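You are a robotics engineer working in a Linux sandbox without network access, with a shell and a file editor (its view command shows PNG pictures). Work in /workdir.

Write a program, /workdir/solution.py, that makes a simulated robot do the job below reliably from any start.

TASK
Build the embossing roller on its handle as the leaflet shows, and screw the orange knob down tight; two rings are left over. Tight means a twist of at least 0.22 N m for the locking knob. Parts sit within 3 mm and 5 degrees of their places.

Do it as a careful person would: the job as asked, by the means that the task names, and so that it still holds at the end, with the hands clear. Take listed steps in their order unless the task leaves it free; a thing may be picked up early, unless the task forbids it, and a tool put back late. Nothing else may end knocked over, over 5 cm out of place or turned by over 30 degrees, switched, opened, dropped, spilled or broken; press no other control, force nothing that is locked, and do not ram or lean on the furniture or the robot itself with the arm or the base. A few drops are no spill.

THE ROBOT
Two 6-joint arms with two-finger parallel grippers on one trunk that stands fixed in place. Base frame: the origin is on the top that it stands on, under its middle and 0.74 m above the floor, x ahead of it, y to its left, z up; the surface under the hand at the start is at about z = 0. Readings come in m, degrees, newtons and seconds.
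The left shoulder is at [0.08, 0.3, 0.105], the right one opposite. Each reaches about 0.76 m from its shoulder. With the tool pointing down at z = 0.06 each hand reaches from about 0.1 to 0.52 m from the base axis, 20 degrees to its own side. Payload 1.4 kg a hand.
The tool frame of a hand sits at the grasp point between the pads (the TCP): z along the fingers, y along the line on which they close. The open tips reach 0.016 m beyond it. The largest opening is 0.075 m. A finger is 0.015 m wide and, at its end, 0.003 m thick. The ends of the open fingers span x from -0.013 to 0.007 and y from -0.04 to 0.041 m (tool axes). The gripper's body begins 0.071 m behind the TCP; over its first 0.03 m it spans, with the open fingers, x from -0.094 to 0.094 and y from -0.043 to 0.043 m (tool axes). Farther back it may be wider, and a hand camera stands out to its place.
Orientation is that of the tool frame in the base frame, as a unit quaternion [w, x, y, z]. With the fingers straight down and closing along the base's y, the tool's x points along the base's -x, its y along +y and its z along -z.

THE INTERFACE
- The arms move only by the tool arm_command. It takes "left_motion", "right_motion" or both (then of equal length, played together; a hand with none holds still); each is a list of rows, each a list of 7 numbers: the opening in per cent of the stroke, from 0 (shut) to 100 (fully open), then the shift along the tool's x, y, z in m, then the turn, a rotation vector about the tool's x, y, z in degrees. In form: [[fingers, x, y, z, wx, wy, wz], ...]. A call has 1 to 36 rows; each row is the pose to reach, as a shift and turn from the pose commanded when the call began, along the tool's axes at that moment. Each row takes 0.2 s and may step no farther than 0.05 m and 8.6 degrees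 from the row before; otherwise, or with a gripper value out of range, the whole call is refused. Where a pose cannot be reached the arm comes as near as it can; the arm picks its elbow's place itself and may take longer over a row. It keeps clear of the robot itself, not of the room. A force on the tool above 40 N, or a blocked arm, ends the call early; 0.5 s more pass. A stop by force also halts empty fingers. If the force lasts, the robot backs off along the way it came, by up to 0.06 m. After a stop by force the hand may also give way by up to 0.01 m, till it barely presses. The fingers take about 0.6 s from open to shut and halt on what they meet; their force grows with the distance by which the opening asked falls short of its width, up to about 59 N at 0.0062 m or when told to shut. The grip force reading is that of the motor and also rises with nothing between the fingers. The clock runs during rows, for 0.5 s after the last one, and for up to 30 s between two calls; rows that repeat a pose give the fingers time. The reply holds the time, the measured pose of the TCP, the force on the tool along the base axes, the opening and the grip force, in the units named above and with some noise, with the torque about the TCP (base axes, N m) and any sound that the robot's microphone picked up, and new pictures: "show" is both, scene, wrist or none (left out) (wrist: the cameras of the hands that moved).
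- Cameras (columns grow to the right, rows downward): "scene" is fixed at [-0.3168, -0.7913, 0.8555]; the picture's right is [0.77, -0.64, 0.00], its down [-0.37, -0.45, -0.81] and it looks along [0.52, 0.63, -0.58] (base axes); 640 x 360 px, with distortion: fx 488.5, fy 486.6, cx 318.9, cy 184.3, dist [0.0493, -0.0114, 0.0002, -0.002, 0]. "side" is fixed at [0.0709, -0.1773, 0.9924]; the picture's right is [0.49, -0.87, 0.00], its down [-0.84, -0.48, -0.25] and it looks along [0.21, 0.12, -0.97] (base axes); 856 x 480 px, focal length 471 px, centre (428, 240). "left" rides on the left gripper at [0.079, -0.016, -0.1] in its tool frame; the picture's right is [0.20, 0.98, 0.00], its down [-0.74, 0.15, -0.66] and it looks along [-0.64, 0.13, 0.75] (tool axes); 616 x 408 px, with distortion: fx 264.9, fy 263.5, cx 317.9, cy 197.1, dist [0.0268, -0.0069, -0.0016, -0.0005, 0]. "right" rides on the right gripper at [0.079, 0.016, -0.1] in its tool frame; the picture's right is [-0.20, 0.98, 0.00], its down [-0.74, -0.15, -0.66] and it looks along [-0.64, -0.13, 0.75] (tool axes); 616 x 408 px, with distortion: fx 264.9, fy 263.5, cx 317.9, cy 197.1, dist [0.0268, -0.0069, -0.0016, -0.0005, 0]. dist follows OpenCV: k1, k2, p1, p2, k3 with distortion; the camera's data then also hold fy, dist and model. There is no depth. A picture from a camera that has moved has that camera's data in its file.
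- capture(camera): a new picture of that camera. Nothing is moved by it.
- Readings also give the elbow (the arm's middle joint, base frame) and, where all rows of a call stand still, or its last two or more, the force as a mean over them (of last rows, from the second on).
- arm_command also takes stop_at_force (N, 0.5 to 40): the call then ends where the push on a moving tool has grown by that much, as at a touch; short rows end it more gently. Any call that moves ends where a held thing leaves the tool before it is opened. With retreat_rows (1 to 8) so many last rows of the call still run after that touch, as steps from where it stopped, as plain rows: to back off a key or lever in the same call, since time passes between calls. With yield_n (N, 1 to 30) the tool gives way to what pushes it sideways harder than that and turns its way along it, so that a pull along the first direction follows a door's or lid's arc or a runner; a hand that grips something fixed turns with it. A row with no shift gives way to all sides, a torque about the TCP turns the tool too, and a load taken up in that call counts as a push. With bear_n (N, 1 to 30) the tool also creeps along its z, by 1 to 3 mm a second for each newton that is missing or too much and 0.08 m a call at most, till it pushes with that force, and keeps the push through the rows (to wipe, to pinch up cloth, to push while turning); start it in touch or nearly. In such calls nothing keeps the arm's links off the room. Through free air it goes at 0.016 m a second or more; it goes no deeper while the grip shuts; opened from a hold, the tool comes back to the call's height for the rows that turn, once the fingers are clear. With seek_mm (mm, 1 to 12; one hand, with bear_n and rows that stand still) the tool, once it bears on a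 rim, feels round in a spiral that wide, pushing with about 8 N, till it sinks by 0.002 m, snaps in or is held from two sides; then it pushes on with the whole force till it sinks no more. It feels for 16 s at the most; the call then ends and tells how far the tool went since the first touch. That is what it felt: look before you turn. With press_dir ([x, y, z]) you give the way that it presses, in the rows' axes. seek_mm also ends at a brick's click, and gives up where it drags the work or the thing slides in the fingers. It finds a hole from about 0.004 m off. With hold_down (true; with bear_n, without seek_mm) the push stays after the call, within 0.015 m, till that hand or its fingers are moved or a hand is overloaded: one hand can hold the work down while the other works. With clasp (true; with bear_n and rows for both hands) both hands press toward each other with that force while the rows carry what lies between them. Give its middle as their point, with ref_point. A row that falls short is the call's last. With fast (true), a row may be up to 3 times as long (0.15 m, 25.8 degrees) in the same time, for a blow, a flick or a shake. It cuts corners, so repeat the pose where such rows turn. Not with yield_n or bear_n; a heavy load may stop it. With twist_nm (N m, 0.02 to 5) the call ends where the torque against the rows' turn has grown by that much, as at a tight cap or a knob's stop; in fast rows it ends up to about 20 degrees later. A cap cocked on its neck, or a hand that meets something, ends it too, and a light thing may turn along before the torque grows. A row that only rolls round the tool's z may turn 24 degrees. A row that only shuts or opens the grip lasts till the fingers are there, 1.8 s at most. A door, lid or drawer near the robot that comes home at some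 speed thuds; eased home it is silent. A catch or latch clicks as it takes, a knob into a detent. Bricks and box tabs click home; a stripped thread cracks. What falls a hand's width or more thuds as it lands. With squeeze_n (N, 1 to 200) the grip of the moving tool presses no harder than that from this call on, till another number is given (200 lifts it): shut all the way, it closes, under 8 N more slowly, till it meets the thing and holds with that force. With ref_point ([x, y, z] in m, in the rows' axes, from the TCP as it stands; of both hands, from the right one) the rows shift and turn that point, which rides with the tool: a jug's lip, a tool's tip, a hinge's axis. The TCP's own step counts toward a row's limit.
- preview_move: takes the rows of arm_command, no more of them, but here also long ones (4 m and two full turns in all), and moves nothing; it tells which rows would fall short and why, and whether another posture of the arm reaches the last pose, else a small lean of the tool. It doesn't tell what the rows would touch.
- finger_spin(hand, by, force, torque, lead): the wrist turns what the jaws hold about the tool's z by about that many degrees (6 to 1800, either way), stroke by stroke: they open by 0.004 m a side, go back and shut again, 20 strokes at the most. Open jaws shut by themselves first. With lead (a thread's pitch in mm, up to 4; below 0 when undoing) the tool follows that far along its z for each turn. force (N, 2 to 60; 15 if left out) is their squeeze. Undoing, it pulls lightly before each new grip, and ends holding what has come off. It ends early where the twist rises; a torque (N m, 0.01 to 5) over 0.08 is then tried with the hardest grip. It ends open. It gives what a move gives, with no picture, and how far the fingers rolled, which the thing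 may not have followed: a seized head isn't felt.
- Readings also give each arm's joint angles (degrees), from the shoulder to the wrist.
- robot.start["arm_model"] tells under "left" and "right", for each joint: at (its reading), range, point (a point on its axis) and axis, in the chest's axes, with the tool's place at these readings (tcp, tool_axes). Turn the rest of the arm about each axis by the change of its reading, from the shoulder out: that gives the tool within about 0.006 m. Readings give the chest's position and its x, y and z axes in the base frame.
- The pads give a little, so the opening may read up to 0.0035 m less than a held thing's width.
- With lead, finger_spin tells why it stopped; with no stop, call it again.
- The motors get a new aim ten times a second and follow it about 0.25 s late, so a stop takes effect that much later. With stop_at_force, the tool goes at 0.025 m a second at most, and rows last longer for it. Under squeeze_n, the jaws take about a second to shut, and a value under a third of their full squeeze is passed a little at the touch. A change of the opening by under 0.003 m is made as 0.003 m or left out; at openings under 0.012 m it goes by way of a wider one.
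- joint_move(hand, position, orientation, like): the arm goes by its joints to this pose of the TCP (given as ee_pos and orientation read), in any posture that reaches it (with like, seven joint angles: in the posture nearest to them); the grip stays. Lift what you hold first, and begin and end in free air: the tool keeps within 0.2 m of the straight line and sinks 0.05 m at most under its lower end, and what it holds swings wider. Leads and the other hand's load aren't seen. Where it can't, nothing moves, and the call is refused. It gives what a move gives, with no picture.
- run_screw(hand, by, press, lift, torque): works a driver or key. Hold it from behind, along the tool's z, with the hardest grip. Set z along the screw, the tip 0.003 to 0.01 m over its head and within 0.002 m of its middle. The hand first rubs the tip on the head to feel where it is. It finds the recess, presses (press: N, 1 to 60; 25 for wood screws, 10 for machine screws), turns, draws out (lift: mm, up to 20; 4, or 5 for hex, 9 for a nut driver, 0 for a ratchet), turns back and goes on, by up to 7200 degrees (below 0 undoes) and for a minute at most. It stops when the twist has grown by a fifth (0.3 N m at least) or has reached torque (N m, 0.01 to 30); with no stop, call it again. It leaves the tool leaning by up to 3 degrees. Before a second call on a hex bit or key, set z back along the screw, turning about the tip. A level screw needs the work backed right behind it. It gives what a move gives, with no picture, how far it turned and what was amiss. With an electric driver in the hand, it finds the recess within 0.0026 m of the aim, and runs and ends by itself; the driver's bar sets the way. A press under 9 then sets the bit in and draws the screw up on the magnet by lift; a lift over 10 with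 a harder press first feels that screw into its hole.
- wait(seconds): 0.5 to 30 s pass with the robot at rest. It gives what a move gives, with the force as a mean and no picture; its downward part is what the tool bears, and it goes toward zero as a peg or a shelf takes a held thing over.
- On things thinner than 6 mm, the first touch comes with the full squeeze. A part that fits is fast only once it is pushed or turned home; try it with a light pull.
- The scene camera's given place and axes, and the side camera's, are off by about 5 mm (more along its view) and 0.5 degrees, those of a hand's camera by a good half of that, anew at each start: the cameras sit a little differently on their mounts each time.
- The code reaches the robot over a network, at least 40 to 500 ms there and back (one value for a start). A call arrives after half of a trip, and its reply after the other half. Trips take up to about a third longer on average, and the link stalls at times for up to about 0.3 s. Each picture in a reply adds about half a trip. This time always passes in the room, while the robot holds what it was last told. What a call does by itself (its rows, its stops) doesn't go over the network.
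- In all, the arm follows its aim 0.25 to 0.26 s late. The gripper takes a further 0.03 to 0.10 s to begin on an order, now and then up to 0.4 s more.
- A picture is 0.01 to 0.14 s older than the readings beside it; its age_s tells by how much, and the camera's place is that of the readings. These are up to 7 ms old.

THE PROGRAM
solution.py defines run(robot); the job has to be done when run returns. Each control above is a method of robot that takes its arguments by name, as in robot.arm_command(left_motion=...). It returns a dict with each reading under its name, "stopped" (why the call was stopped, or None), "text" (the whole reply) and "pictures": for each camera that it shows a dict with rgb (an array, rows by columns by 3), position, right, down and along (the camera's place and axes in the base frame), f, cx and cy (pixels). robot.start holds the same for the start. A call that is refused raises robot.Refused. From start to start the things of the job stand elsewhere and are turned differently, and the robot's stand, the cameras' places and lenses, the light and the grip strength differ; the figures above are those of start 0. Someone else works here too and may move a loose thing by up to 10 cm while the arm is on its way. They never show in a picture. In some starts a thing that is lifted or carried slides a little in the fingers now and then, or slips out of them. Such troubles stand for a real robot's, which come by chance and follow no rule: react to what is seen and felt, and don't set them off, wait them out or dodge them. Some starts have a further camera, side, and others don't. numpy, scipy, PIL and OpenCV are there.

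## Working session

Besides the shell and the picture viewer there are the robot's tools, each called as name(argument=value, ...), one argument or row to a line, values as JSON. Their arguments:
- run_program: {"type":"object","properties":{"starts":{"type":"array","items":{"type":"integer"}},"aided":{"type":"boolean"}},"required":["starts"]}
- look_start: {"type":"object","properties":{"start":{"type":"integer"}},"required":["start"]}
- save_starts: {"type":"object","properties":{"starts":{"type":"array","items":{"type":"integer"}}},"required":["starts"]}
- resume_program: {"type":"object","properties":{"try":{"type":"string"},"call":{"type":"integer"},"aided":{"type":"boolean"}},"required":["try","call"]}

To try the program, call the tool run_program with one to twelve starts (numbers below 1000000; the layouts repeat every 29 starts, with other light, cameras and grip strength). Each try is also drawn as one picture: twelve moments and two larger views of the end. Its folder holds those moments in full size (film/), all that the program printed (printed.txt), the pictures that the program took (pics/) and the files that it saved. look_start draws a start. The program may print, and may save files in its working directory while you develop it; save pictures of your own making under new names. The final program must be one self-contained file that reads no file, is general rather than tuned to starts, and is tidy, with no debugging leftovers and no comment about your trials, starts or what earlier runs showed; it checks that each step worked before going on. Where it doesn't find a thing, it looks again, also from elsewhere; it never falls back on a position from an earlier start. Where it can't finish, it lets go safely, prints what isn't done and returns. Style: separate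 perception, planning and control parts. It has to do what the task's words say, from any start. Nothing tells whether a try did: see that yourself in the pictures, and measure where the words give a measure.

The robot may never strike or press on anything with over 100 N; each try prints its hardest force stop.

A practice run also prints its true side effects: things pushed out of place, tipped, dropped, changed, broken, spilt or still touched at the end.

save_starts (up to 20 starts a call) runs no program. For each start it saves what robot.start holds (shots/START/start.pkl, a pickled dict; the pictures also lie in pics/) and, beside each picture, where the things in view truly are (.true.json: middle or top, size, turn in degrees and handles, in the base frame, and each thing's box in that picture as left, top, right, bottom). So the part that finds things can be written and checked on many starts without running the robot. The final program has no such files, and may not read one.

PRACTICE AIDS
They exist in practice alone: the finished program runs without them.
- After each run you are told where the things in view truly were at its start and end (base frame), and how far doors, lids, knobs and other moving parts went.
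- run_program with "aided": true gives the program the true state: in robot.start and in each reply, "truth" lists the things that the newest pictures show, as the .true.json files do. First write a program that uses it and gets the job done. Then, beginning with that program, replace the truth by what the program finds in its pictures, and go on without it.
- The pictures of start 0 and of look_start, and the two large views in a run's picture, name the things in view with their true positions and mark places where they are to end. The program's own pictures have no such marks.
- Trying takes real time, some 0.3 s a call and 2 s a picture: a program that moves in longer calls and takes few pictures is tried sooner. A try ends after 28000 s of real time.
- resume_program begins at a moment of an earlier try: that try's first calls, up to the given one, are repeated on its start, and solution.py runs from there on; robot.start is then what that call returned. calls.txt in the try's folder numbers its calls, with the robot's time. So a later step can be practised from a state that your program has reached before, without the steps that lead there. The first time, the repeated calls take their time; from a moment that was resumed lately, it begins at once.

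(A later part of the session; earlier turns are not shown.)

run_program(
  starts=[50,61,63,67,69,73,76,77,82,85,86,78],
  aided=true,
)

```text
start 50: the program ran to its end; ended at 149 s after 63 calls; force stops 0; side effects: none; picture: runs/021_start50/film.png
truly, at the start (base frame, m): zigzag ring middle [0.264, -0.055, 0.005], turned 105.0 degrees; spacer ring middle [0.178, -0.013, 0.005], turned 145.0 degrees; stitch ring middle [0.371, -0.194, 0.005], turned 2.0 degrees; pearl ring middle [0.448, 0.115, 0.006], turned -102.0 degrees; fluted ring middle [0.46, 0.015, 0.01], turned -126.0 degrees; pearl ring middle [0.282, -0.143, 0.006], turned -129.0 degrees; stitch ring middle [0.304, 0.042, 0.005], turned -25.0 degrees; spacer ring middle [0.48, -0.056, 0.005], turned 26.0 degrees; zigzag ring middle [0.229, 0.194, 0.005], turned 51.0 degrees; locking knob middle [0.234, -0.22, 0.012], turned -126.0 degrees; rope ring middle [0.445, -0.224, 0.006], turned 63.0 degrees; l-letter tile middle [0.404, 0.396, 0.011], turned -97.0 degrees; rope ring middle [0.449, 0.197, 0.006], turned 100.0 degrees; y-letter tile middle [0.338, 0.396, 0.011], turned 179.0 degrees; y-letter tile middle [0.464, 0.393, 0.011], turned 98.0 degrees; i-letter tile middle [0.4, 0.448, 0.011], turned 178.0 degrees
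truly, at the end (base frame, m): zigzag ring middle [0.264, -0.055, 0.005], turned 105.0 degrees; spacer ring middle [0.178, -0.013, 0.005], turned 145.0 degrees; stitch ring middle [0.371, -0.194, 0.005], turned 2.0 degrees; pearl ring middle [0.448, 0.115, 0.006], turned -102.0 degrees; fluted ring middle [0.327, 0.161, 0.01], turned -139.0 degrees; pearl ring middle [0.282, -0.143, 0.006], turned -129.0 degrees; stitch ring middle [0.304, 0.042, 0.005], turned -25.0 degrees; spacer ring middle [0.48, -0.056, 0.005], turned 26.0 degrees; zigzag ring middle [0.229, 0.194, 0.005], turned 51.0 degrees; locking knob middle [0.234, -0.22, 0.012], turned -126.0 degrees; h-letter tile middle [0.272, 0.392, 0.011], turned -89.0 degrees; v-letter tile middle [0.277, 0.45, 0.011], turned 93.0 degrees; y-letter tile middle [0.338, 0.396, 0.011], turned 179.0 degrees; b-letter tile middle [0.338, 0.45, 0.011], turned -97.0 degrees; l-letter tile middle [0.404, 0.396, 0.011], turned -97.0 degrees; i-letter tile middle [0.4, 0.448, 0.011], turned 178.0 degrees
Stopped: the left hand can't reach that far. Not done: zigzag, spacer, stitch, pearl, fluted, pearl, stitch, spacer, zigzag, knob.

start 61: the program ran to its end; ended at 1423 s after 679 calls; force stops 0; side effects: none; picture: runs/021_start61/film.png
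truly, at the start (base frame, m): zigzag ring middle [0.27, -0.039, 0.005], turned 18.0 degrees; spacer ring middle [0.226, 0.061, 0.005], turned 115.0 degrees; stitch ring middle [0.232, -0.217, 0.005], turned -53.0 degrees; pearl ring middle [0.361, 0.193, 0.006], turned 24.0 degrees; fluted ring middle [0.474, 0.097, 0.01], turned -148.0 degrees; pearl ring middle [0.177, -0.049, 0.006], turned 108.0 degrees; stitch ring middle [0.377, 0.08, 0.005], turned -14.0 degrees; spacer ring middle [0.488, -0.012, 0.005], turned 65.0 degrees; zigzag ring middle [0.238, 0.286, 0.005], turned -140.0 degrees; locking knob middle [0.092, -0.089, 0.012], turned 84.0 degrees; rope ring middle [0.445, -0.224, 0.006], turned 63.0 degrees; l-letter tile middle [0.404, 0.396, 0.011], turned -97.0 degrees; rope ring middle [0.449, 0.197, 0.006], turned 100.0 degrees; y-letter tile middle [0.338, 0.396, 0.011], turned 179.0 degrees; y-letter tile middle [0.464, 0.393, 0.011], turned 98.0 degrees; i-letter tile middle [0.4, 0.448, 0.011], turned 178.0 degrees
truly, at the end (base frame, m): zigzag ring middle [0.384, -0.01, 0.092], turned 7.0 degrees; spacer ring middle [0.384, -0.01, 0.101], turned 89.0 degrees; stitch ring middle [0.384, -0.01, 0.163], turned -24.0 degrees; pearl ring middle [0.385, -0.01, 0.153], turned -1.0 degrees; fluted ring middle [0.384, -0.01, 0.137], turned -165.0 degrees; pearl ring middle [0.384, -0.01, 0.121], turned 136.0 degrees; stitch ring middle [0.384, -0.01, 0.11], turned 16.0 degrees; spacer ring middle [0.384, -0.01, 0.172], turned 64.0 degrees; zigzag ring middle [0.384, -0.01, 0.182], turned -130.0 degrees; locking knob middle [0.287, 0.045, 0.012], turned 134.0 degrees; h-letter tile middle [0.272, 0.392, 0.011], turned -89.0 degrees; v-letter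 tile middle [0.277, 0.45, 0.011], turned 93.0 degrees; y-letter tile middle [0.338, 0.396, 0.011], turned 179.0 degrees; b-letter tile middle [0.338, 0.45, 0.011], turned -97.0 degrees; l-letter tile middle [0.404, 0.396, 0.011], turned -97.0 degrees; i-letter tile middle [0.4, 0.448, 0.011], turned 178.0 degrees
Stopped: the knob would not go onto the rod. Not done: knob.

start 63: the program ran to its end; ended at 1272 s after 559 calls; force stops 0; side effects: none; picture: runs/021_start63/film.png
truly, at the start (base frame, m): zigzag ring middle [0.302, -0.19, 0.005], turned -35.0 degrees; spacer ring middle [0.268, 0.012, 0.005], turned 152.0 degrees; stitch ring middle [0.267, -0.313, 0.005], turned -151.0 degrees; pearl ring middle [0.342, 0.222, 0.006], turned 105.0 degrees; fluted ring middle [0.436, 0.126, 0.01], turned -4.0 degrees; pearl ring middle [0.2, -0.151, 0.006], turned 48.0 degrees; stitch ring middle [0.349, 0.103, 0.005], turned -67.0 degrees; spacer ring middle [0.47, -0.039, 0.005], turned 13.0 degrees; zigzag ring middle [0.182, 0.076, 0.005], turned -70.0 degrees; locking knob middle [0.471, 0.026, 0.012], turned 135.0 degrees; rope ring middle [0.445, -0.224, 0.006], turned 63.0 degrees; l-letter tile middle [0.404, 0.396, 0.011], turned -97.0 degrees; rope ring middle [0.449, 0.197, 0.006], turned 100.0 degrees; y-letter tile middle [0.338, 0.396, 0.011], turned 179.0 degrees; y-letter tile middle [0.464, 0.393, 0.011], turned 98.0 degrees; i-letter tile middle [0.4, 0.448, 0.011], turned 178.0 degrees
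truly, at the end (base frame, m): zigzag ring middle [0.385, -0.009, 0.182], turned -23.0 degrees; spacer ring middle [0.385, -0.01, 0.101], turned 162.0 degrees; stitch ring middle [0.385, -0.01, 0.163], turned -69.0 degrees; pearl ring middle [0.385, -0.01, 0.121], turned 73.0 degrees; fluted ring middle [0.385, -0.01, 0.137], turned -6.0 degrees; pearl ring middle [0.385, -0.01, 0.153], turned 74.0 degrees; stitch ring middle [0.385, -0.01, 0.11], turned -79.0 degrees; spacer ring middle [0.385, -0.01, 0.172], turned -23.0 degrees; zigzag ring middle [0.385, -0.01, 0.092], turned -105.0 degrees; locking knob middle [0.385, -0.01, 0.198], turned 110.0 degrees; h-letter tile middle [0.272, 0.392, 0.011], turned -89.0 degrees; v-letter tile middle [0.277, 0.45, 0.011], turned 93.0 degrees; y-letter tile middle [0.338, 0.396, 0.011], turned 179.0 degrees; b-letter tile middle [0.338, 0.45, 0.011], turned -97.0 degrees; l-letter tile middle [0.404, 0.396, 0.011], turned -97.0 degrees; i-letter tile middle [0.4, 0.448, 0.011], turned 178.0 degrees
The roller is built and its knob is tight.

start 67: the program ran to its end; ended at 222 s after 103 calls; force stops 0; side effects: none; picture: runs/021_start67/film.png
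truly, at the start (base frame, m): zigzag ring middle [0.228, -0.121, 0.005], turned -106.0 degrees; spacer ring middle [0.127, -0.011, 0.005], turned 142.0 degrees; stitch ring middle [0.259, -0.196, 0.005], turned -98.0 degrees; pearl ring middle [0.315, 0.09, 0.006], turned 170.0 degrees; fluted ring middle [0.446, 0.046, 0.01], turned -135.0 degrees; pearl ring middle [0.138, -0.099, 0.006], turned -34.0 degrees; stitch ring middle [0.232, -0.001, 0.005], turned -14.0 degrees; spacer ring middle [0.454, -0.152, 0.005], turned -3.0 degrees; zigzag ring middle [0.239, 0.207, 0.005], turned 18.0 degrees; locking knob middle [0.392, -0.111, 0.012], turned 102.0 degrees; y-letter tile middle [0.414, 0.343, 0.011], turned 98.0 degrees; l-letter tile middle [0.354, 0.346, 0.011], turned -97.0 degrees; rope ring middle [0.395, -0.274, 0.006], turned 63.0 degrees; p-letter tile middle [0.419, 0.398, 0.011], turned 0.0 degrees; i-letter tile middle [0.35, 0.398, 0.011], turned 178.0 degrees; y-letter tile middle [0.288, 0.346, 0.011], turned 179.0 degrees
truly, at the end (base frame, m): zigzag ring middle [0.175, -0.189, 0.005], turned -84.0 degrees; spacer ring middle [0.127, -0.011, 0.005], turned 142.0 degrees; stitch ring middle [0.259, -0.196, 0.005], turned -98.0 degrees; pearl ring middle [0.315, 0.09, 0.006], turned 170.0 degrees; fluted ring middle [0.446, 0.046, 0.01], turned -135.0 degrees; pearl ring middle [0.138, -0.099, 0.006], turned -34.0 degrees; stitch ring middle [0.232, -0.001, 0.005], turned -14.0 degrees; spacer ring middle [0.454, -0.152, 0.005], turned -3.0 degrees; zigzag ring middle [0.239, 0.207, 0.005], turned 18.0 degrees; locking knob middle [0.201, 0.099, 0.012], turned -177.0 degrees; b-letter tile middle [0.288, 0.4, 0.011], turned -97.0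 degrees; y-letter tile middle [0.288, 0.346, 0.011], turned 179.0 degrees; i-letter tile middle [0.35, 0.398, 0.011], turned 178.0 degrees; v-letter tile middle [0.227, 0.4, 0.011], turned 93.0 degrees; l-letter tile middle [0.354, 0.346, 0.011], turned -97.0 degrees; h-letter tile middle [0.222, 0.342, 0.011], turned -89.0 degrees
Stopped: no free way for the right arm. Not done: zigzag, spacer, stitch, pearl, fluted, pearl, stitch, spacer, zigzag, knob.

start 69: the program ran to its end; ended at 1413 s after 635 calls; force stops 0; side effects: none; picture: runs/021_start69/film.png
truly, at the start (base frame, m): zigzag ring middle [0.337, -0.155, 0.005], turned 97.0 degrees; spacer ring middle [0.361, 0.153, 0.005], turned -33.0 degrees; stitch ring middle [0.359, -0.256, 0.005], turned 137.0 degrees; pearl ring middle [0.343, 0.223, 0.006], turned -93.0 degrees; fluted ring middle [0.463, 0.02, 0.01], turned -131.0 degrees; pearl ring middle [0.247, -0.245, 0.006], turned -8.0 degrees; stitch ring middle [0.312, 0.058, 0.005], turned -15.0 degrees; spacer ring middle [0.42, -0.151, 0.005], turned 91.0 degrees; zigzag ring middle [0.21, 0.218, 0.005], turned 27.0 degrees; locking knob middle [0.308, -0.071, 0.012], turned 49.0 degrees; rope ring middle [0.445, -0.224, 0.006], turned 63.0 degrees; l-letter tile middle [0.404, 0.396, 0.011], turned -97.0 degrees; rope ring middle [0.449, 0.197, 0.006], turned 100.0 degrees; y-letter tile middle [0.338, 0.396, 0.011], turned 179.0 degrees; y-letter tile middle [0.464, 0.393, 0.011], turned 98.0 degrees; i-letter tile middle [0.4, 0.448, 0.011], turned 178.0 degrees
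truly, at the end (base frame, m): zigzag ring middle [0.385, -0.01, 0.092], turned 112.0 degrees; spacer ring middle [0.385, -0.01, 0.101], turned -51.0 degrees; stitch ring middle [0.385, -0.01, 0.163], turned 168.0 degrees; pearl ring middle [0.385, -0.01, 0.121], turned -123.0 degrees; fluted ring middle [0.385, -0.01, 0.137], turned -163.0 degrees; pearl ring middle [0.385, -0.01, 0.153], turned 56.0 degrees; stitch ring middle [0.385, -0.01, 0.11], turned -16.0 degrees; spacer ring middle [0.385, -0.01, 0.172], turned 108.0 degrees; zigzag ring middle [0.385, -0.01, 0.182], turned -8.0 degrees; locking knob middle [0.385, -0.01, 0.198], turned 30.0 degrees; h-letter tile middle [0.272, 0.392, 0.011], turned -89.0 degrees; v-letter tile middle [0.277, 0.45, 0.011], turned 93.0 degrees; y-letter tile middle [0.338, 0.396, 0.011], turned 179.0 degrees; b-letter tile middle [0.338, 0.45, 0.011], turned -97.0 degrees; l-letter tile middle [0.404, 0.396, 0.011], turned -97.0 degrees; i-letter tile middle [0.4, 0.448, 0.011], turned 178.0 degrees
The roller is built and its knob is tight.

start 73: the program ran to its end; ended at 1830 s after 806 calls; force stops 0; side effects: none; picture: runs/021_start73/film.png
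truly, at the start (base frame, m): zigzag ring middle [0.279, -0.084, 0.005], turned 66.0 degrees; spacer ring middle [0.219, 0.078, 0.005], turned 159.0 degrees; stitch ring middle [0.301, -0.218, 0.005], turned 164.0 degrees; pearl ring middle [0.376, 0.316, 0.006], turned 80.0 degrees; fluted ring middle [0.464, 0.108, 0.01], turned -152.0 degrees; pearl ring middle [0.154, -0.052, 0.006], turned -94.0 degrees; stitch ring middle [0.241, 0.013, 0.005], turned -10.0 degrees; spacer ring middle [0.374, -0.112, 0.005], turned -52.0 degrees; zigzag ring middle [0.308, 0.23, 0.005], turned 59.0 degrees; locking knob middle [0.475, -0.004, 0.012], turned -122.0 degrees; rope ring middle [0.445, -0.224, 0.006], turned 63.0 degrees; l-letter tile middle [0.404, 0.396, 0.011], turned -97.0 degrees; rope ring middle [0.449, 0.197, 0.006], turned 100.0 degrees; y-letter tile middle [0.338, 0.396, 0.011], turned 179.0 degrees; y-letter tile middle [0.464, 0.393, 0.011], turned 98.0 degrees; i-letter tile middle [0.4, 0.448, 0.011], turned 178.0 degrees
truly, at the end (base frame, m): zigzag ring middle [0.385, -0.01, 0.092], turned 59.0 degrees; spacer ring middle [0.385, -0.01, 0.172], turned 126.0 degrees; stitch ring middle [0.385, -0.01, 0.163], turned -179.0 degrees; pearl ring middle [0.385, -0.01, 0.153], turned -29.0 degrees; fluted ring middle [0.385, -0.01, 0.137], turned 153.0 degrees; pearl ring middle [0.385, -0.01, 0.121], turned -64.0 degrees; stitch ring middle [0.385, -0.01, 0.11], turned -32.0 degrees; spacer ring middle [0.385, -0.01, 0.101], turned -31.0 degrees; zigzag ring middle [0.385, -0.01, 0.182], turned 22.0 degrees; locking knob middle [0.385, -0.01, 0.198], turned -168.0 degrees; h-letter tile middle [0.272, 0.392, 0.011], turned -89.0 degrees;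 v-letter tile middle [0.277, 0.45, 0.011], turned 93.0 degrees; y-letter tile middle [0.338, 0.396, 0.011], turned 179.0 degrees; b-letter tile middle [0.338, 0.45, 0.011], turned -97.0 degrees; l-letter tile middle [0.404, 0.396, 0.011], turned -97.0 degrees; i-letter tile middle [0.4, 0.448, 0.011], turned 178.0 degrees
The roller is built and its knob is tight.

start 76: the program ran to its end; ended at 1459 s after 777 calls; force stops 0; side effects: none; picture: runs/021_start76/film.png
truly, at the start (base frame, m): zigzag ring middle [0.306, -0.048, 0.005], turned -164.0 degrees; spacer ring middle [0.182, 0.179, 0.005], turned 84.0 degrees; stitch ring middle [0.366, -0.264, 0.005], turned 141.0 degrees; pearl ring middle [0.376, 0.187, 0.006], turned -176.0 degrees; fluted ring middle [0.468, -0.009, 0.01], turned -112.0 degrees; pearl ring middle [0.261, -0.197, 0.006], turned -124.0 degrees; stitch ring middle [0.433, 0.096, 0.005], turned -73.0 degrees; spacer ring middle [0.477, -0.088, 0.005], turned -122.0 degrees; zigzag ring middle [0.268, 0.24, 0.005], turned 58.0 degrees; locking knob middle [0.223, -0.002, 0.012], turned -176.0 degrees; rope ring middle [0.445, -0.224, 0.006], turned 63.0 degrees; l-letter tile middle [0.404, 0.396, 0.011], turned -97.0 degrees; rope ring middle [0.449, 0.197, 0.006], turned 100.0 degrees; y-letter tile middle [0.338, 0.396, 0.011], turned 179.0 degrees; y-letter tile middle [0.464, 0.393, 0.011], turned 98.0 degrees; i-letter tile middle [0.4, 0.448, 0.011], turned 178.0 degrees
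truly, at the end (base frame, m): zigzag ring middle [0.385, -0.01, 0.092], turned -159.0 degrees; spacer ring middle [0.385, -0.01, 0.172], turned 42.0 degrees; stitch ring middle [0.385, -0.009, 0.11], turned 175.0 degrees; pearl ring middle [0.385, -0.01, 0.121], turned 160.0 degrees; fluted ring middle [0.385, -0.01, 0.137], turned -77.0 degrees; pearl ring middle [0.385, -0.01, 0.153], turned -81.0 degrees; stitch ring middle [0.385, -0.01, 0.163], turned -93.0 degrees; spacer ring middle [0.385, -0.009, 0.101], turned -107.0 degrees; zigzag ring middle [0.385, -0.009, 0.182], turned 48.0 degrees; locking knob middle [0.385, -0.01, 0.198], turned -172.0 degrees; h-letter tile middle [0.272, 0.392, 0.011], turned -89.0 degrees; v-letter tile middle [0.277, 0.45, 0.011], turned 93.0 degrees; y-letter tile middle [0.338, 0.396, 0.011], turned 179.0 degrees; b-letter tile middle [0.338, 0.45, 0.011], turned -97.0 degrees; l-letter tile middle [0.404, 0.396, 0.011], turned -97.0 degrees; i-letter tile middle [0.4, 0.448, 0.011], turned 178.0 degrees
The roller is built and its knob is tight.

start 77: the program ran to its end; ended at 1451 s after 609 calls; force stops 0; side effects: none; picture: runs/021_start77/film.png
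truly, at the start (base frame, m): zigzag ring middle [0.29, -0.145, 0.005], turned -73.0 degrees; spacer ring middle [0.35, 0.085, 0.005], turned 116.0 degrees; stitch ring middle [0.324, -0.233, 0.005], turned 178.0 degrees; pearl ring middle [0.266, 0.082, 0.006], turned -140.0 degrees; fluted ring middle [0.439, 0.006, 0.01], turned -103.0 degrees; pearl ring middle [0.203, -0.202, 0.006], turned -45.0 degrees; stitch ring middle [0.363, 0.019, 0.005], turned -91.0 degrees; spacer ring middle [0.422, -0.231, 0.005], turned 54.0 degrees; zigzag ring middle [0.225, 0.165, 0.005], turned 24.0 degrees; locking knob middle [0.194, -0.408, 0.012], turned 4.0 degrees; l-letter tile middle [0.404, 0.296, 0.011], turned -97.0 degrees; i-letter tile middle [0.4, 0.348, 0.011], turned 178.0 degrees; y-letter tile middle [0.338, 0.296, 0.011], turned 179.0 degrees; y-letter tile middle [0.464, 0.293, 0.011], turned 98.0 degrees; rope ring middle [0.445, -0.324, 0.006], turned 63.0 degrees; b-letter tile middle [0.338, 0.35, 0.011], turned -97.0 degrees
truly, at the end (base frame, m): zigzag ring middle [0.385, -0.11, 0.092], turned -77.0 degrees; spacer ring middle [0.385, -0.111, 0.172], turned 88.0 degrees; stitch ring middle [0.384, -0.11, 0.11], turned -170.0 degrees; pearl ring middle [0.385, -0.111, 0.121], turned -175.0 degrees; fluted ring middle [0.385, -0.111, 0.137], turned -103.0 degrees; pearl ring middle [0.385, -0.111, 0.153], turned -11.0 degrees; stitch ring middle [0.385, -0.111, 0.163], turned -111.0 degrees; spacer ring middle [0.384, -0.11, 0.101], turned 70.0 degrees; zigzag ring middle [0.385, -0.111, 0.182], turned -21.0 degrees; locking knob middle [0.385, -0.11, 0.198], turned 102.0 degrees; v-letter tile middle [0.277, 0.35, 0.011], turned 93.0 degrees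; b-letter tile middle [0.338, 0.35, 0.011], turned -97.0 degrees; h-letter tile middle [0.272, 0.292, 0.011], turned -89.0 degrees; y-letter tile middle [0.338, 0.296, 0.011], turned 179.0 degrees; icing stamp middle [0.365, 0.5, 0.017], turned -90.0 degrees; i-letter tile middle [0.4, 0.348, 0.011], turned 178.0 degrees
The roller is built and its knob is tight.

start 82: the program ran to its end; ended at 1498 s after 614 calls; force stops 0; side effects: none; picture: runs/021_start82/film.png
truly, at the start (base frame, m): zigzag ring middle [0.326, -0.144, 0.005], turned -10.0 degrees; spacer ring middle [0.238, 0.067, 0.005], turned -17.0 degrees; stitch ring middle [0.359, -0.226, 0.005], turned 138.0 degrees; pearl ring middle [0.355, 0.2, 0.006], turned 49.0 degrees; fluted ring middle [0.461, 0.108, 0.01], turned -119.0 degrees; pearl ring middle [0.229, -0.164, 0.006], turned 26.0 degrees; stitch ring middle [0.292, -0.006, 0.005], turned -75.0 degrees; spacer ring middle [0.46, -0.119, 0.005], turned 73.0 degrees; zigzag ring middle [0.13, 0.028, 0.005], turned 169.0 degrees; locking knob middle [0.468, -0.002, 0.012], turned -32.0 degrees; rope ring middle [0.445, -0.224, 0.006], turned 63.0 degrees; l-letter tile middle [0.404, 0.396, 0.011], turned -97.0 degrees; rope ring middle [0.449, 0.197, 0.006], turned 100.0 degrees; y-letter tile middle [0.338, 0.396, 0.011], turned 179.0 degrees; y-letter tile middle [0.464, 0.393, 0.011], turned 98.0 degrees; i-letter tile middle [0.4, 0.448, 0.011], turned 178.0 degrees
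truly, at the end (base frame, m): zigzag ring middle [0.385, -0.01, 0.092], turned 0.0 degrees; spacer ring middle [0.385, -0.01, 0.101], turned -25.0 degrees; stitch ring middle [0.385, -0.01, 0.11], turned 162.0 degrees; pearl ring middle [0.385, -0.01, 0.121], turned 20.0 degrees; fluted ring middle [0.385, -0.01, 0.137], turned -140.0 degrees; pearl ring middle [0.385, -0.01, 0.153], turned 48.0 degrees; stitch ring middle [0.385, -0.01, 0.163], turned -50.0 degrees; spacer ring middle [0.385, -0.009, 0.172], turned 83.0 degrees; zigzag ring middle [0.385, -0.009, 0.182], turned -157.0 degrees; locking knob middle [0.385, -0.01, 0.199], turned 2.0 degrees; h-letter tile middle [0.272, 0.392, 0.011], turned -89.0 degrees; v-letter tile middle [0.277, 0.45, 0.011], turned 93.0 degrees; y-letter tile middle [0.338, 0.396, 0.011], turned 179.0 degrees; b-letter tile middle [0.338, 0.45, 0.011], turned -97.0 degrees; l-letter tile middle [0.404, 0.396, 0.011], turned -97.0 degrees; i-letter tile middle [0.4, 0.448, 0.011], turned 178.0 degrees
The roller is built and its knob is tight.

start 85: the program ran to its end; ended at 1295 s after 721 calls; force stops 0; side effects: none; picture: runs/021_start85/film.png
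truly, at the start (base frame, m): zigzag ring middle [0.3, -0.082, 0.005], turned 55.0 degrees; spacer ring middle [0.162, 0.139, 0.005], turned 95.0 degrees; stitch ring middle [0.295, -0.194, 0.005], turned 15.0 degrees; pearl ring middle [0.234, 0.328, 0.006], turned 21.0 degrees; fluted ring middle [0.38, 0.166, 0.01], turned -152.0 degrees; pearl ring middle [0.203, -0.083, 0.006], turned -13.0 degrees; stitch ring middle [0.293, 0.14, 0.005], turned -174.0 degrees; spacer ring middle [0.376, -0.061, 0.005], turned 98.0 degrees; zigzag ring middle [0.062, 0.136, 0.005], turned -40.0 degrees; locking knob middle [0.227, 0.022, 0.012], turned -26.0 degrees; rope ring middle [0.399, 0.247, 0.006], turned 100.0 degrees; rope ring middle [0.395, -0.174, 0.006], turned 63.0 degrees; y-letter tile middle [0.414, 0.443, 0.011], turned 98.0 degrees; l-letter tile middle [0.354, 0.446, 0.011], turned -97.0 degrees; y-letter tile middle [0.288, 0.446, 0.011], turned 179.0 degrees; p-letter tile middle [0.419, 0.498, 0.011], turned 0.0 degrees
truly, at the end (base frame, m): zigzag ring middle [0.335, 0.04, 0.092], turned 64.0 degrees; spacer ring middle [0.335, 0.04, 0.101], turned 68.0 degrees; stitch ring middle [0.335, 0.04, 0.163], turned 41.0 degrees; pearl ring middle [0.336, 0.04, 0.153], turned 17.0 degrees; fluted ring middle [0.335, 0.04, 0.137], turned -172.0 degrees; pearl ring middle [0.335, 0.04, 0.121], turned 18.0 degrees; stitch ring middle [0.335, 0.04, 0.11], turned -142.0 degrees; spacer ring middle [0.335, 0.04, 0.172], turned 71.0 degrees; zigzag ring middle [0.336, 0.04, 0.182], turned -129.0 degrees; locking knob middle [0.235, 0.104, 0.012], turned -17.0 degrees; y-letter tile middle [0.288, 0.446, 0.011], turned 179.0 degrees; h-letter tile middle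 [0.222, 0.442, 0.011], turned -89.0 degrees; l-letter tile middle [0.354, 0.446, 0.011], turned -97.0 degrees; b-letter tile middle [0.288, 0.5, 0.011], turned -97.0 degrees; v-letter tile middle [0.227, 0.5, 0.011], turned 93.0 degrees; i-letter tile middle [0.35, 0.498, 0.011], turned 178.0 degrees
Stopped: the knob would not go onto the rod. Not done: knob.

start 86: the program ran to its end; ended at 219 s after 102 calls; force stops 0; side effects: roller ring2 is still touched; picture: runs/021_start86/film.png
truly, at the start (base frame, m): zigzag ring middle [0.296, -0.14, 0.005], turned 71.0 degrees; spacer ring middle [0.138, -0.013, 0.005], turned -73.0 degrees; stitch ring middle [0.302, -0.218, 0.005], turned 177.0 degrees; pearl ring middle [0.186, 0.121, 0.006], turned 178.0 degrees; fluted ring middle [0.419, 0.074, 0.01], turned 68.0 degrees; pearl ring middle [0.196, -0.21, 0.006], turned 108.0 degrees; stitch ring middle [0.321, 0.033, 0.005], turned -31.0 degrees; spacer ring middle [0.445, -0.047, 0.005], turned 0.0 degrees; zigzag ring middle [0.368, 0.248, 0.005], turned -85.0 degrees; locking knob middle [0.216, -0.106, 0.012], turned 131.0 degrees; y-letter tile middle [0.414, 0.343, 0.011], turned 98.0 degrees; rope ring middle [0.395, -0.274, 0.006], turned 63.0 degrees; l-letter tile middle [0.354, 0.346, 0.011], turned -97.0 degrees; p-letter tile middle [0.419, 0.398, 0.011], turned 0.0 degrees; i-letter tile middle [0.35, 0.398, 0.011], turned 178.0 degrees; y-letter tile middle [0.288, 0.346, 0.011], turned 179.0 degrees
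truly, at the end (base frame, m): zigzag ring middle [0.296, -0.14, 0.005], turned 71.0 degrees; spacer ring middle [0.332, -0.065, 0.229], turned -50.0 degrees; stitch ring middle [0.302, -0.218, 0.005], turned 177.0 degrees; pearl ring middle [0.186, 0.121, 0.006], turned 178.0 degrees; fluted ring middle [0.419, 0.074, 0.01], turned 68.0 degrees; pearl ring middle [0.196, -0.21, 0.006], turned 108.0 degrees; stitch ring middle [0.321, 0.033, 0.005], turned -31.0 degrees; spacer ring middle [0.445, -0.047, 0.005], turned 0.0 degrees; zigzag ring middle [0.334, -0.06, 0.092], turned -131.0 degrees; locking knob middle [0.216, -0.106, 0.012], turned 131.0 degrees; roller handle middle [0.335, -0.06, 0.103], turned -90.0 degrees; rope ring middle [0.395, -0.274, 0.006], turned 63.0 degrees; leaflet middle [0.579, -0.087, 0.133], turned -91.0 degrees; rope ring middle [0.399, 0.147, 0.006], turned 100.0 degrees
Stopped: no free way for the right arm. Not done: spacer, stitch, pearl, fluted, pearl, stitch, spacer, zigzag, knob.

start 78: the program ran to its end; ended at 1152 s after 567 calls; force stops 0; side effects: none; picture: runs/021_start78/film.png
truly, at the start (base frame, m): zigzag ring middle [0.342, -0.114, 0.005], turned -52.0 degrees; spacer ring middle [0.383, 0.121, 0.005], turned 114.0 degrees; stitch ring middle [0.281, -0.227, 0.005], turned 109.0 degrees; pearl ring middle [0.407, 0.291, 0.006], turned 67.0 degrees; fluted ring middle [0.326, 0.051, 0.01], turned -86.0 degrees; pearl ring middle [0.258, -0.093, 0.006], turned -54.0 degrees; stitch ring middle [0.458, 0.102, 0.005], turned 151.0 degrees; spacer ring middle [0.44, -0.064, 0.005], turned -1.0 degrees; zigzag ring middle [0.307, 0.224, 0.005], turned 48.0 degrees; locking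 knob middle [0.301, -0.019, 0.012], turned -170.0 degrees; l-letter tile middle [0.404, 0.396, 0.011], turned -97.0 degrees; rope ring middle [0.445, -0.224, 0.006], turned 63.0 degrees; rope ring middle [0.449, 0.197, 0.006], turned 100.0 degrees; y-letter tile middle [0.338, 0.396, 0.011], turned 179.0 degrees; y-letter tile middle [0.464, 0.393, 0.011], turned 98.0 degrees; i-letter tile middle [0.4, 0.448, 0.011], turned 178.0 degrees
truly, at the end (base frame, m): zigzag ring middle [0.385, -0.009, 0.092], turned -43.0 degrees; spacer ring middle [0.385, -0.009, 0.101], turned 99.0 degrees; stitch ring middle [0.386, -0.01, 0.163], turned 166.0 degrees; pearl ring middle [0.385, -0.009, 0.121], turned 23.0 degrees; fluted ring middle [0.386, -0.01, 0.137], turned -85.0 degrees; pearl ring middle [0.386, -0.01, 0.153], turned -58.0 degrees; stitch ring middle [0.385, -0.009, 0.11], turned 135.0 degrees; spacer ring middle [0.386, -0.01, 0.172], turned 64.0 degrees; zigzag ring middle [0.385, -0.009, 0.182], turned 26.0 degrees; locking knob middle [0.385, -0.01, 0.199], turned -83.0 degrees; h-letter tile middle [0.272, 0.392, 0.011], turned -89.0 degrees; v-letter tile middle [0.277, 0.45, 0.011], turned 93.0 degrees; y-letter tile middle [0.338, 0.396, 0.011], turned 179.0 degrees; b-letter tile middle [0.338, 0.45, 0.011], turned -97.0 degrees; l-letter tile middle [0.404, 0.396, 0.011], turned -97.0 degrees; i-letter tile middle [0.4, 0.448, 0.011], turned 178.0 degrees
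Stopped: the knob is not on the rod any more. Not done: knob.
```

```bash
cd /workdir/dev && python3 summ.py 021
```

```text
021_start50 parts12 flutL(s20p10c1.6) <48:UNFINISHED Traceback (> <48:NOT SEATED slid> setdown <63:END> strokes 0 tight
021_start61 parts12 zigzR <46:NOT BETWEEN FINGERS> zigzR:2/3 spacR:2/4 stitL:2/3 pearL:2/4 flutL:1/3 pearL:1/3 stitL:2/2 spacR:1/3 zigzL:1/2 knobL <485:NOT SEATED slid> setdown knobL <521:NOT SEATED slid> setdown knobL <558:NOT SEATED slid> setdown knobL <591:NOT SEATED slid> setdown knobL <622:NOT SEATED slid> setdown knobL <663:NOT SEATED slid> setdown <676:UNFINISHED Traceback (> <679:END> strokes 0 tight
021_start63 parts12 zigzR:2/2 spacL:1/2 stitL:2/2 pearL:1/3 flutL:1/3 pearL:2/3 stitR:1/2 spacR:1/2 zigzR:1/2 knobL <419:NOT SEEN> knobR gap0.0093 gap0.0002 <559:END> strokes 23 tight 0.42 0.54 0.51 0.6
021_start67 parts12 knobR(s-40p16c1.6) setdown zigzL <90:UNFINISHED Traceback (> <90:NOT SEATED slid> setdown <103:END> strokes 0 tight
021_start69 parts12 flutL(s20p16c1.9) setdown zigzR:1/3 spacL:1/3 stitL:2/2 pearL:1/2 flutL:2/2 pearR:2/3 stitR:1/3 spacR:1/3 zigzR:2/2 knobR gap0.0100 gap0.0012 <635:END> strokes 27 tight 0.33 0.57
021_start73 parts12 zigzR <74:BLOCKED [ 0.3797 -0.01>:2/5 spacR:1/2 stitR:1/2 pearL:2/3 flutL <222:NOT SEEN> parts8 flutL <288:NOT SEATED slid> setdown flutR <319:row 8 (right hand): the held thing left the tool;> <321:NOT SEATED lost> <322:LOST fluted> parts8 flutL:1/2 pearL:1/2 stitR:1/3 spacR:2/2 zigzL:1/2 knobR(s20p28c1.8) gap0.0098 gap0.0019 <806:END> strokes 25 tight 0.08 0.1 0.06 0.08 0.05 0.1 0.07 0.08 0.1 0.07 0.07 0.08 0.1 0.09 0.07 0.07 0.07 0.04 0.05 0.07 0.1 0.05 0.09 0.08 0.07 0.1 0.07 0.07 0.08 0.06 0.04 0.06 0.05 0.07 0.07 0.05 0.08 0.04 0.07 0.07 0.06 0.07 0.05 0.11 0.09 0.08 0.05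 0.05 0.08 0.07 0.07 0.11 0.03 0.09 0.07 0.09 0.07 0.07 0.07 0.07 0.09 0.04 0.08 0.07 0.05 0.06 0.07 0.06 0.08 0.07 0.06 0.1 0.07 0.09 0.07 0.07 0.33 0.38 0.37 0.42 0.42 0.49 0.55 0.6
021_start76 parts12 flutR setdown zigzR:2/2 spacR:1/2 stitR:1/2 pearL:1/3 flutL <245:NOT BETWEEN FINGERS> flutL <248:NOT SEEN> flutL:1/3 pearR:1/2 stitL:1/3 spacR:2/2 zigzL:1/2 knobL gap0.0159 <511:BLOCKED [0.3813 0.0008> gap0.0158 <523:BLOCKED [0.3808 0.0028> gap0.0097 gap0.0013 <777:END> strokes 27 tight 0.06 0.07 0.08 0.03 0.05 0.07 0.08 0.05 0.05 0.05 0.08 0.09 0.06 0.07 0.05 0.05 0.05 0.09 0.08 0.05 0.09 0.06 0.06 0.04 0.04 0.09 0.09 0.07 0.09 0.1 0.07 0.06 0.09 0.06 0.06 0.12 0.05 0.08 0.07 0.12 0.09 0.09 0.1 0.04 0.07 0.05 0.08 0.04 0.06 0.05 0.07 0.07 0.07 0.06 0.08 0.08 0.1 0.05 0.06 0.11 0.09 0.1 0.09 0.09 0.05 0.08 0.07 0.07 0.09 0.08 0.09 0.08 0.05 0.07 0.1 0.08 0.08 0.08 0.08 0.06 0.06 0.09 0.08 0.11 0.06 0.04 0.08 0.02 0.07 0.06 0.08 0.08 0.04 0.06 0.09 0.04 0.14 0.09 0.09 0.07 0.08 0.06 0.1 0.1 0.09 0.08 0.1 0.07 0.52 0.55 0.6
021_start77 parts12 zigzR:2/2 spacR:1/2 stitR:1/2 pearR:2/2 flutR:2/2 pearR:1/2 stitR:1/3 spacR:2/2 zigzR zigzR:2/2 knobR gap0.0089 gap0.0011 <609:END> strokes 21 tight 0.33 0.38 0.45 0.48 0.58
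021_start78 parts13 spacR(s-50p16c2.0) setdown zigzR:1/3 spacL:1/3 stitL:1/2 pearL:1/2 flutL:2/2 pearR:1/3 stitR:2/3 spacR:1/2 zigzL:1/2 knobR gap0.0098 <564:UNFINISHED Traceback (> <567:END> strokes 17 tight
021_start82 parts12 zigzR:2/3 spacR <114:NOT SEATED slid> setdown spacL:2/2 stitR:1/2 pearL:1/2 flutL:1/2 pearL:2/2 stitR:1/2 spacR:1/2 zigzL:1/3 knobL(s-50p30c2.3) gap0.0106 gap0.0012 <614:END> strokes 24 tight 0.44 0.52 0.59
021_start85 parts12 zigzR:1/3 spacR <89:NOT BETWEEN FINGERS> spacR <92:NOT SEEN> spacR:2/3 stitL:1/2 pearL:2/2 flutL:2/2 pearL(s-50p28c1.6):2/1 stitR <352:BLOCKED [0.3379 0.0481>:1/4 spacR:1/2 zigzR:2/3 knobL <487:NOT SEATED slid> setdown knobL <529:NOT SEATED slid> setdown knobL <569:NOT SEATED slid> setdown knobL <609:NOT SEATED slid> setdown knobL <664:NOT SEATED slid> setdown knobL <705:NOT SEATED slid> setdown <718:UNFINISHED Traceback (> <721:END> strokes 0 tight
021_start86 parts12 zigzL:1/3 spacL <102:UNFINISHED Traceback (> <102:NOT SEATED slid> <102:END> strokes 0 tight
```

```bash
cd /workdir; ls; wc -l src/*; ls dev; ls runs | tail -20
```

```text
dev
pics
runs
shots
solution.py
src
start0
   50 src/00_head.py
  124 src/10_geometry.py
  268 src/20_perception.py
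  106 src/25_close.py
  217 src/30_planning.py
  169 src/40_control.py
  470 src/50_job.py
 1404 total
__pycache__
a.png
an1.py
an2.py
an3.py
an4.py
build.py
common.py
ctl.py
e1.py
e2.py
e3.py
e4.py
e5.py
e6.py
e7.py
e8.py
e9.py
ed.py
final.py
full.py
harness.py
kin.py
kv.py
m.png
m2.png
mont.py
per.py
sol.py
summ.py
t1.py
t10.py
t11.py
t2.py
t3.py
t4.py
t5.py
t6.py
t7.py
t8.py
t9.py
z1.py
z2.py
z3.py
z4.py
z5.py
z6.py
z7.py
z8.py
016_start1
017_start1
018_start1
019_start1
020_start31
020_start41
020_start50
020_start66
021_start50
021_start61
021_start63
021_start67
021_start69
021_start73
021_start76
021_start77
021_start78
021_start82
021_start85
021_start86
```

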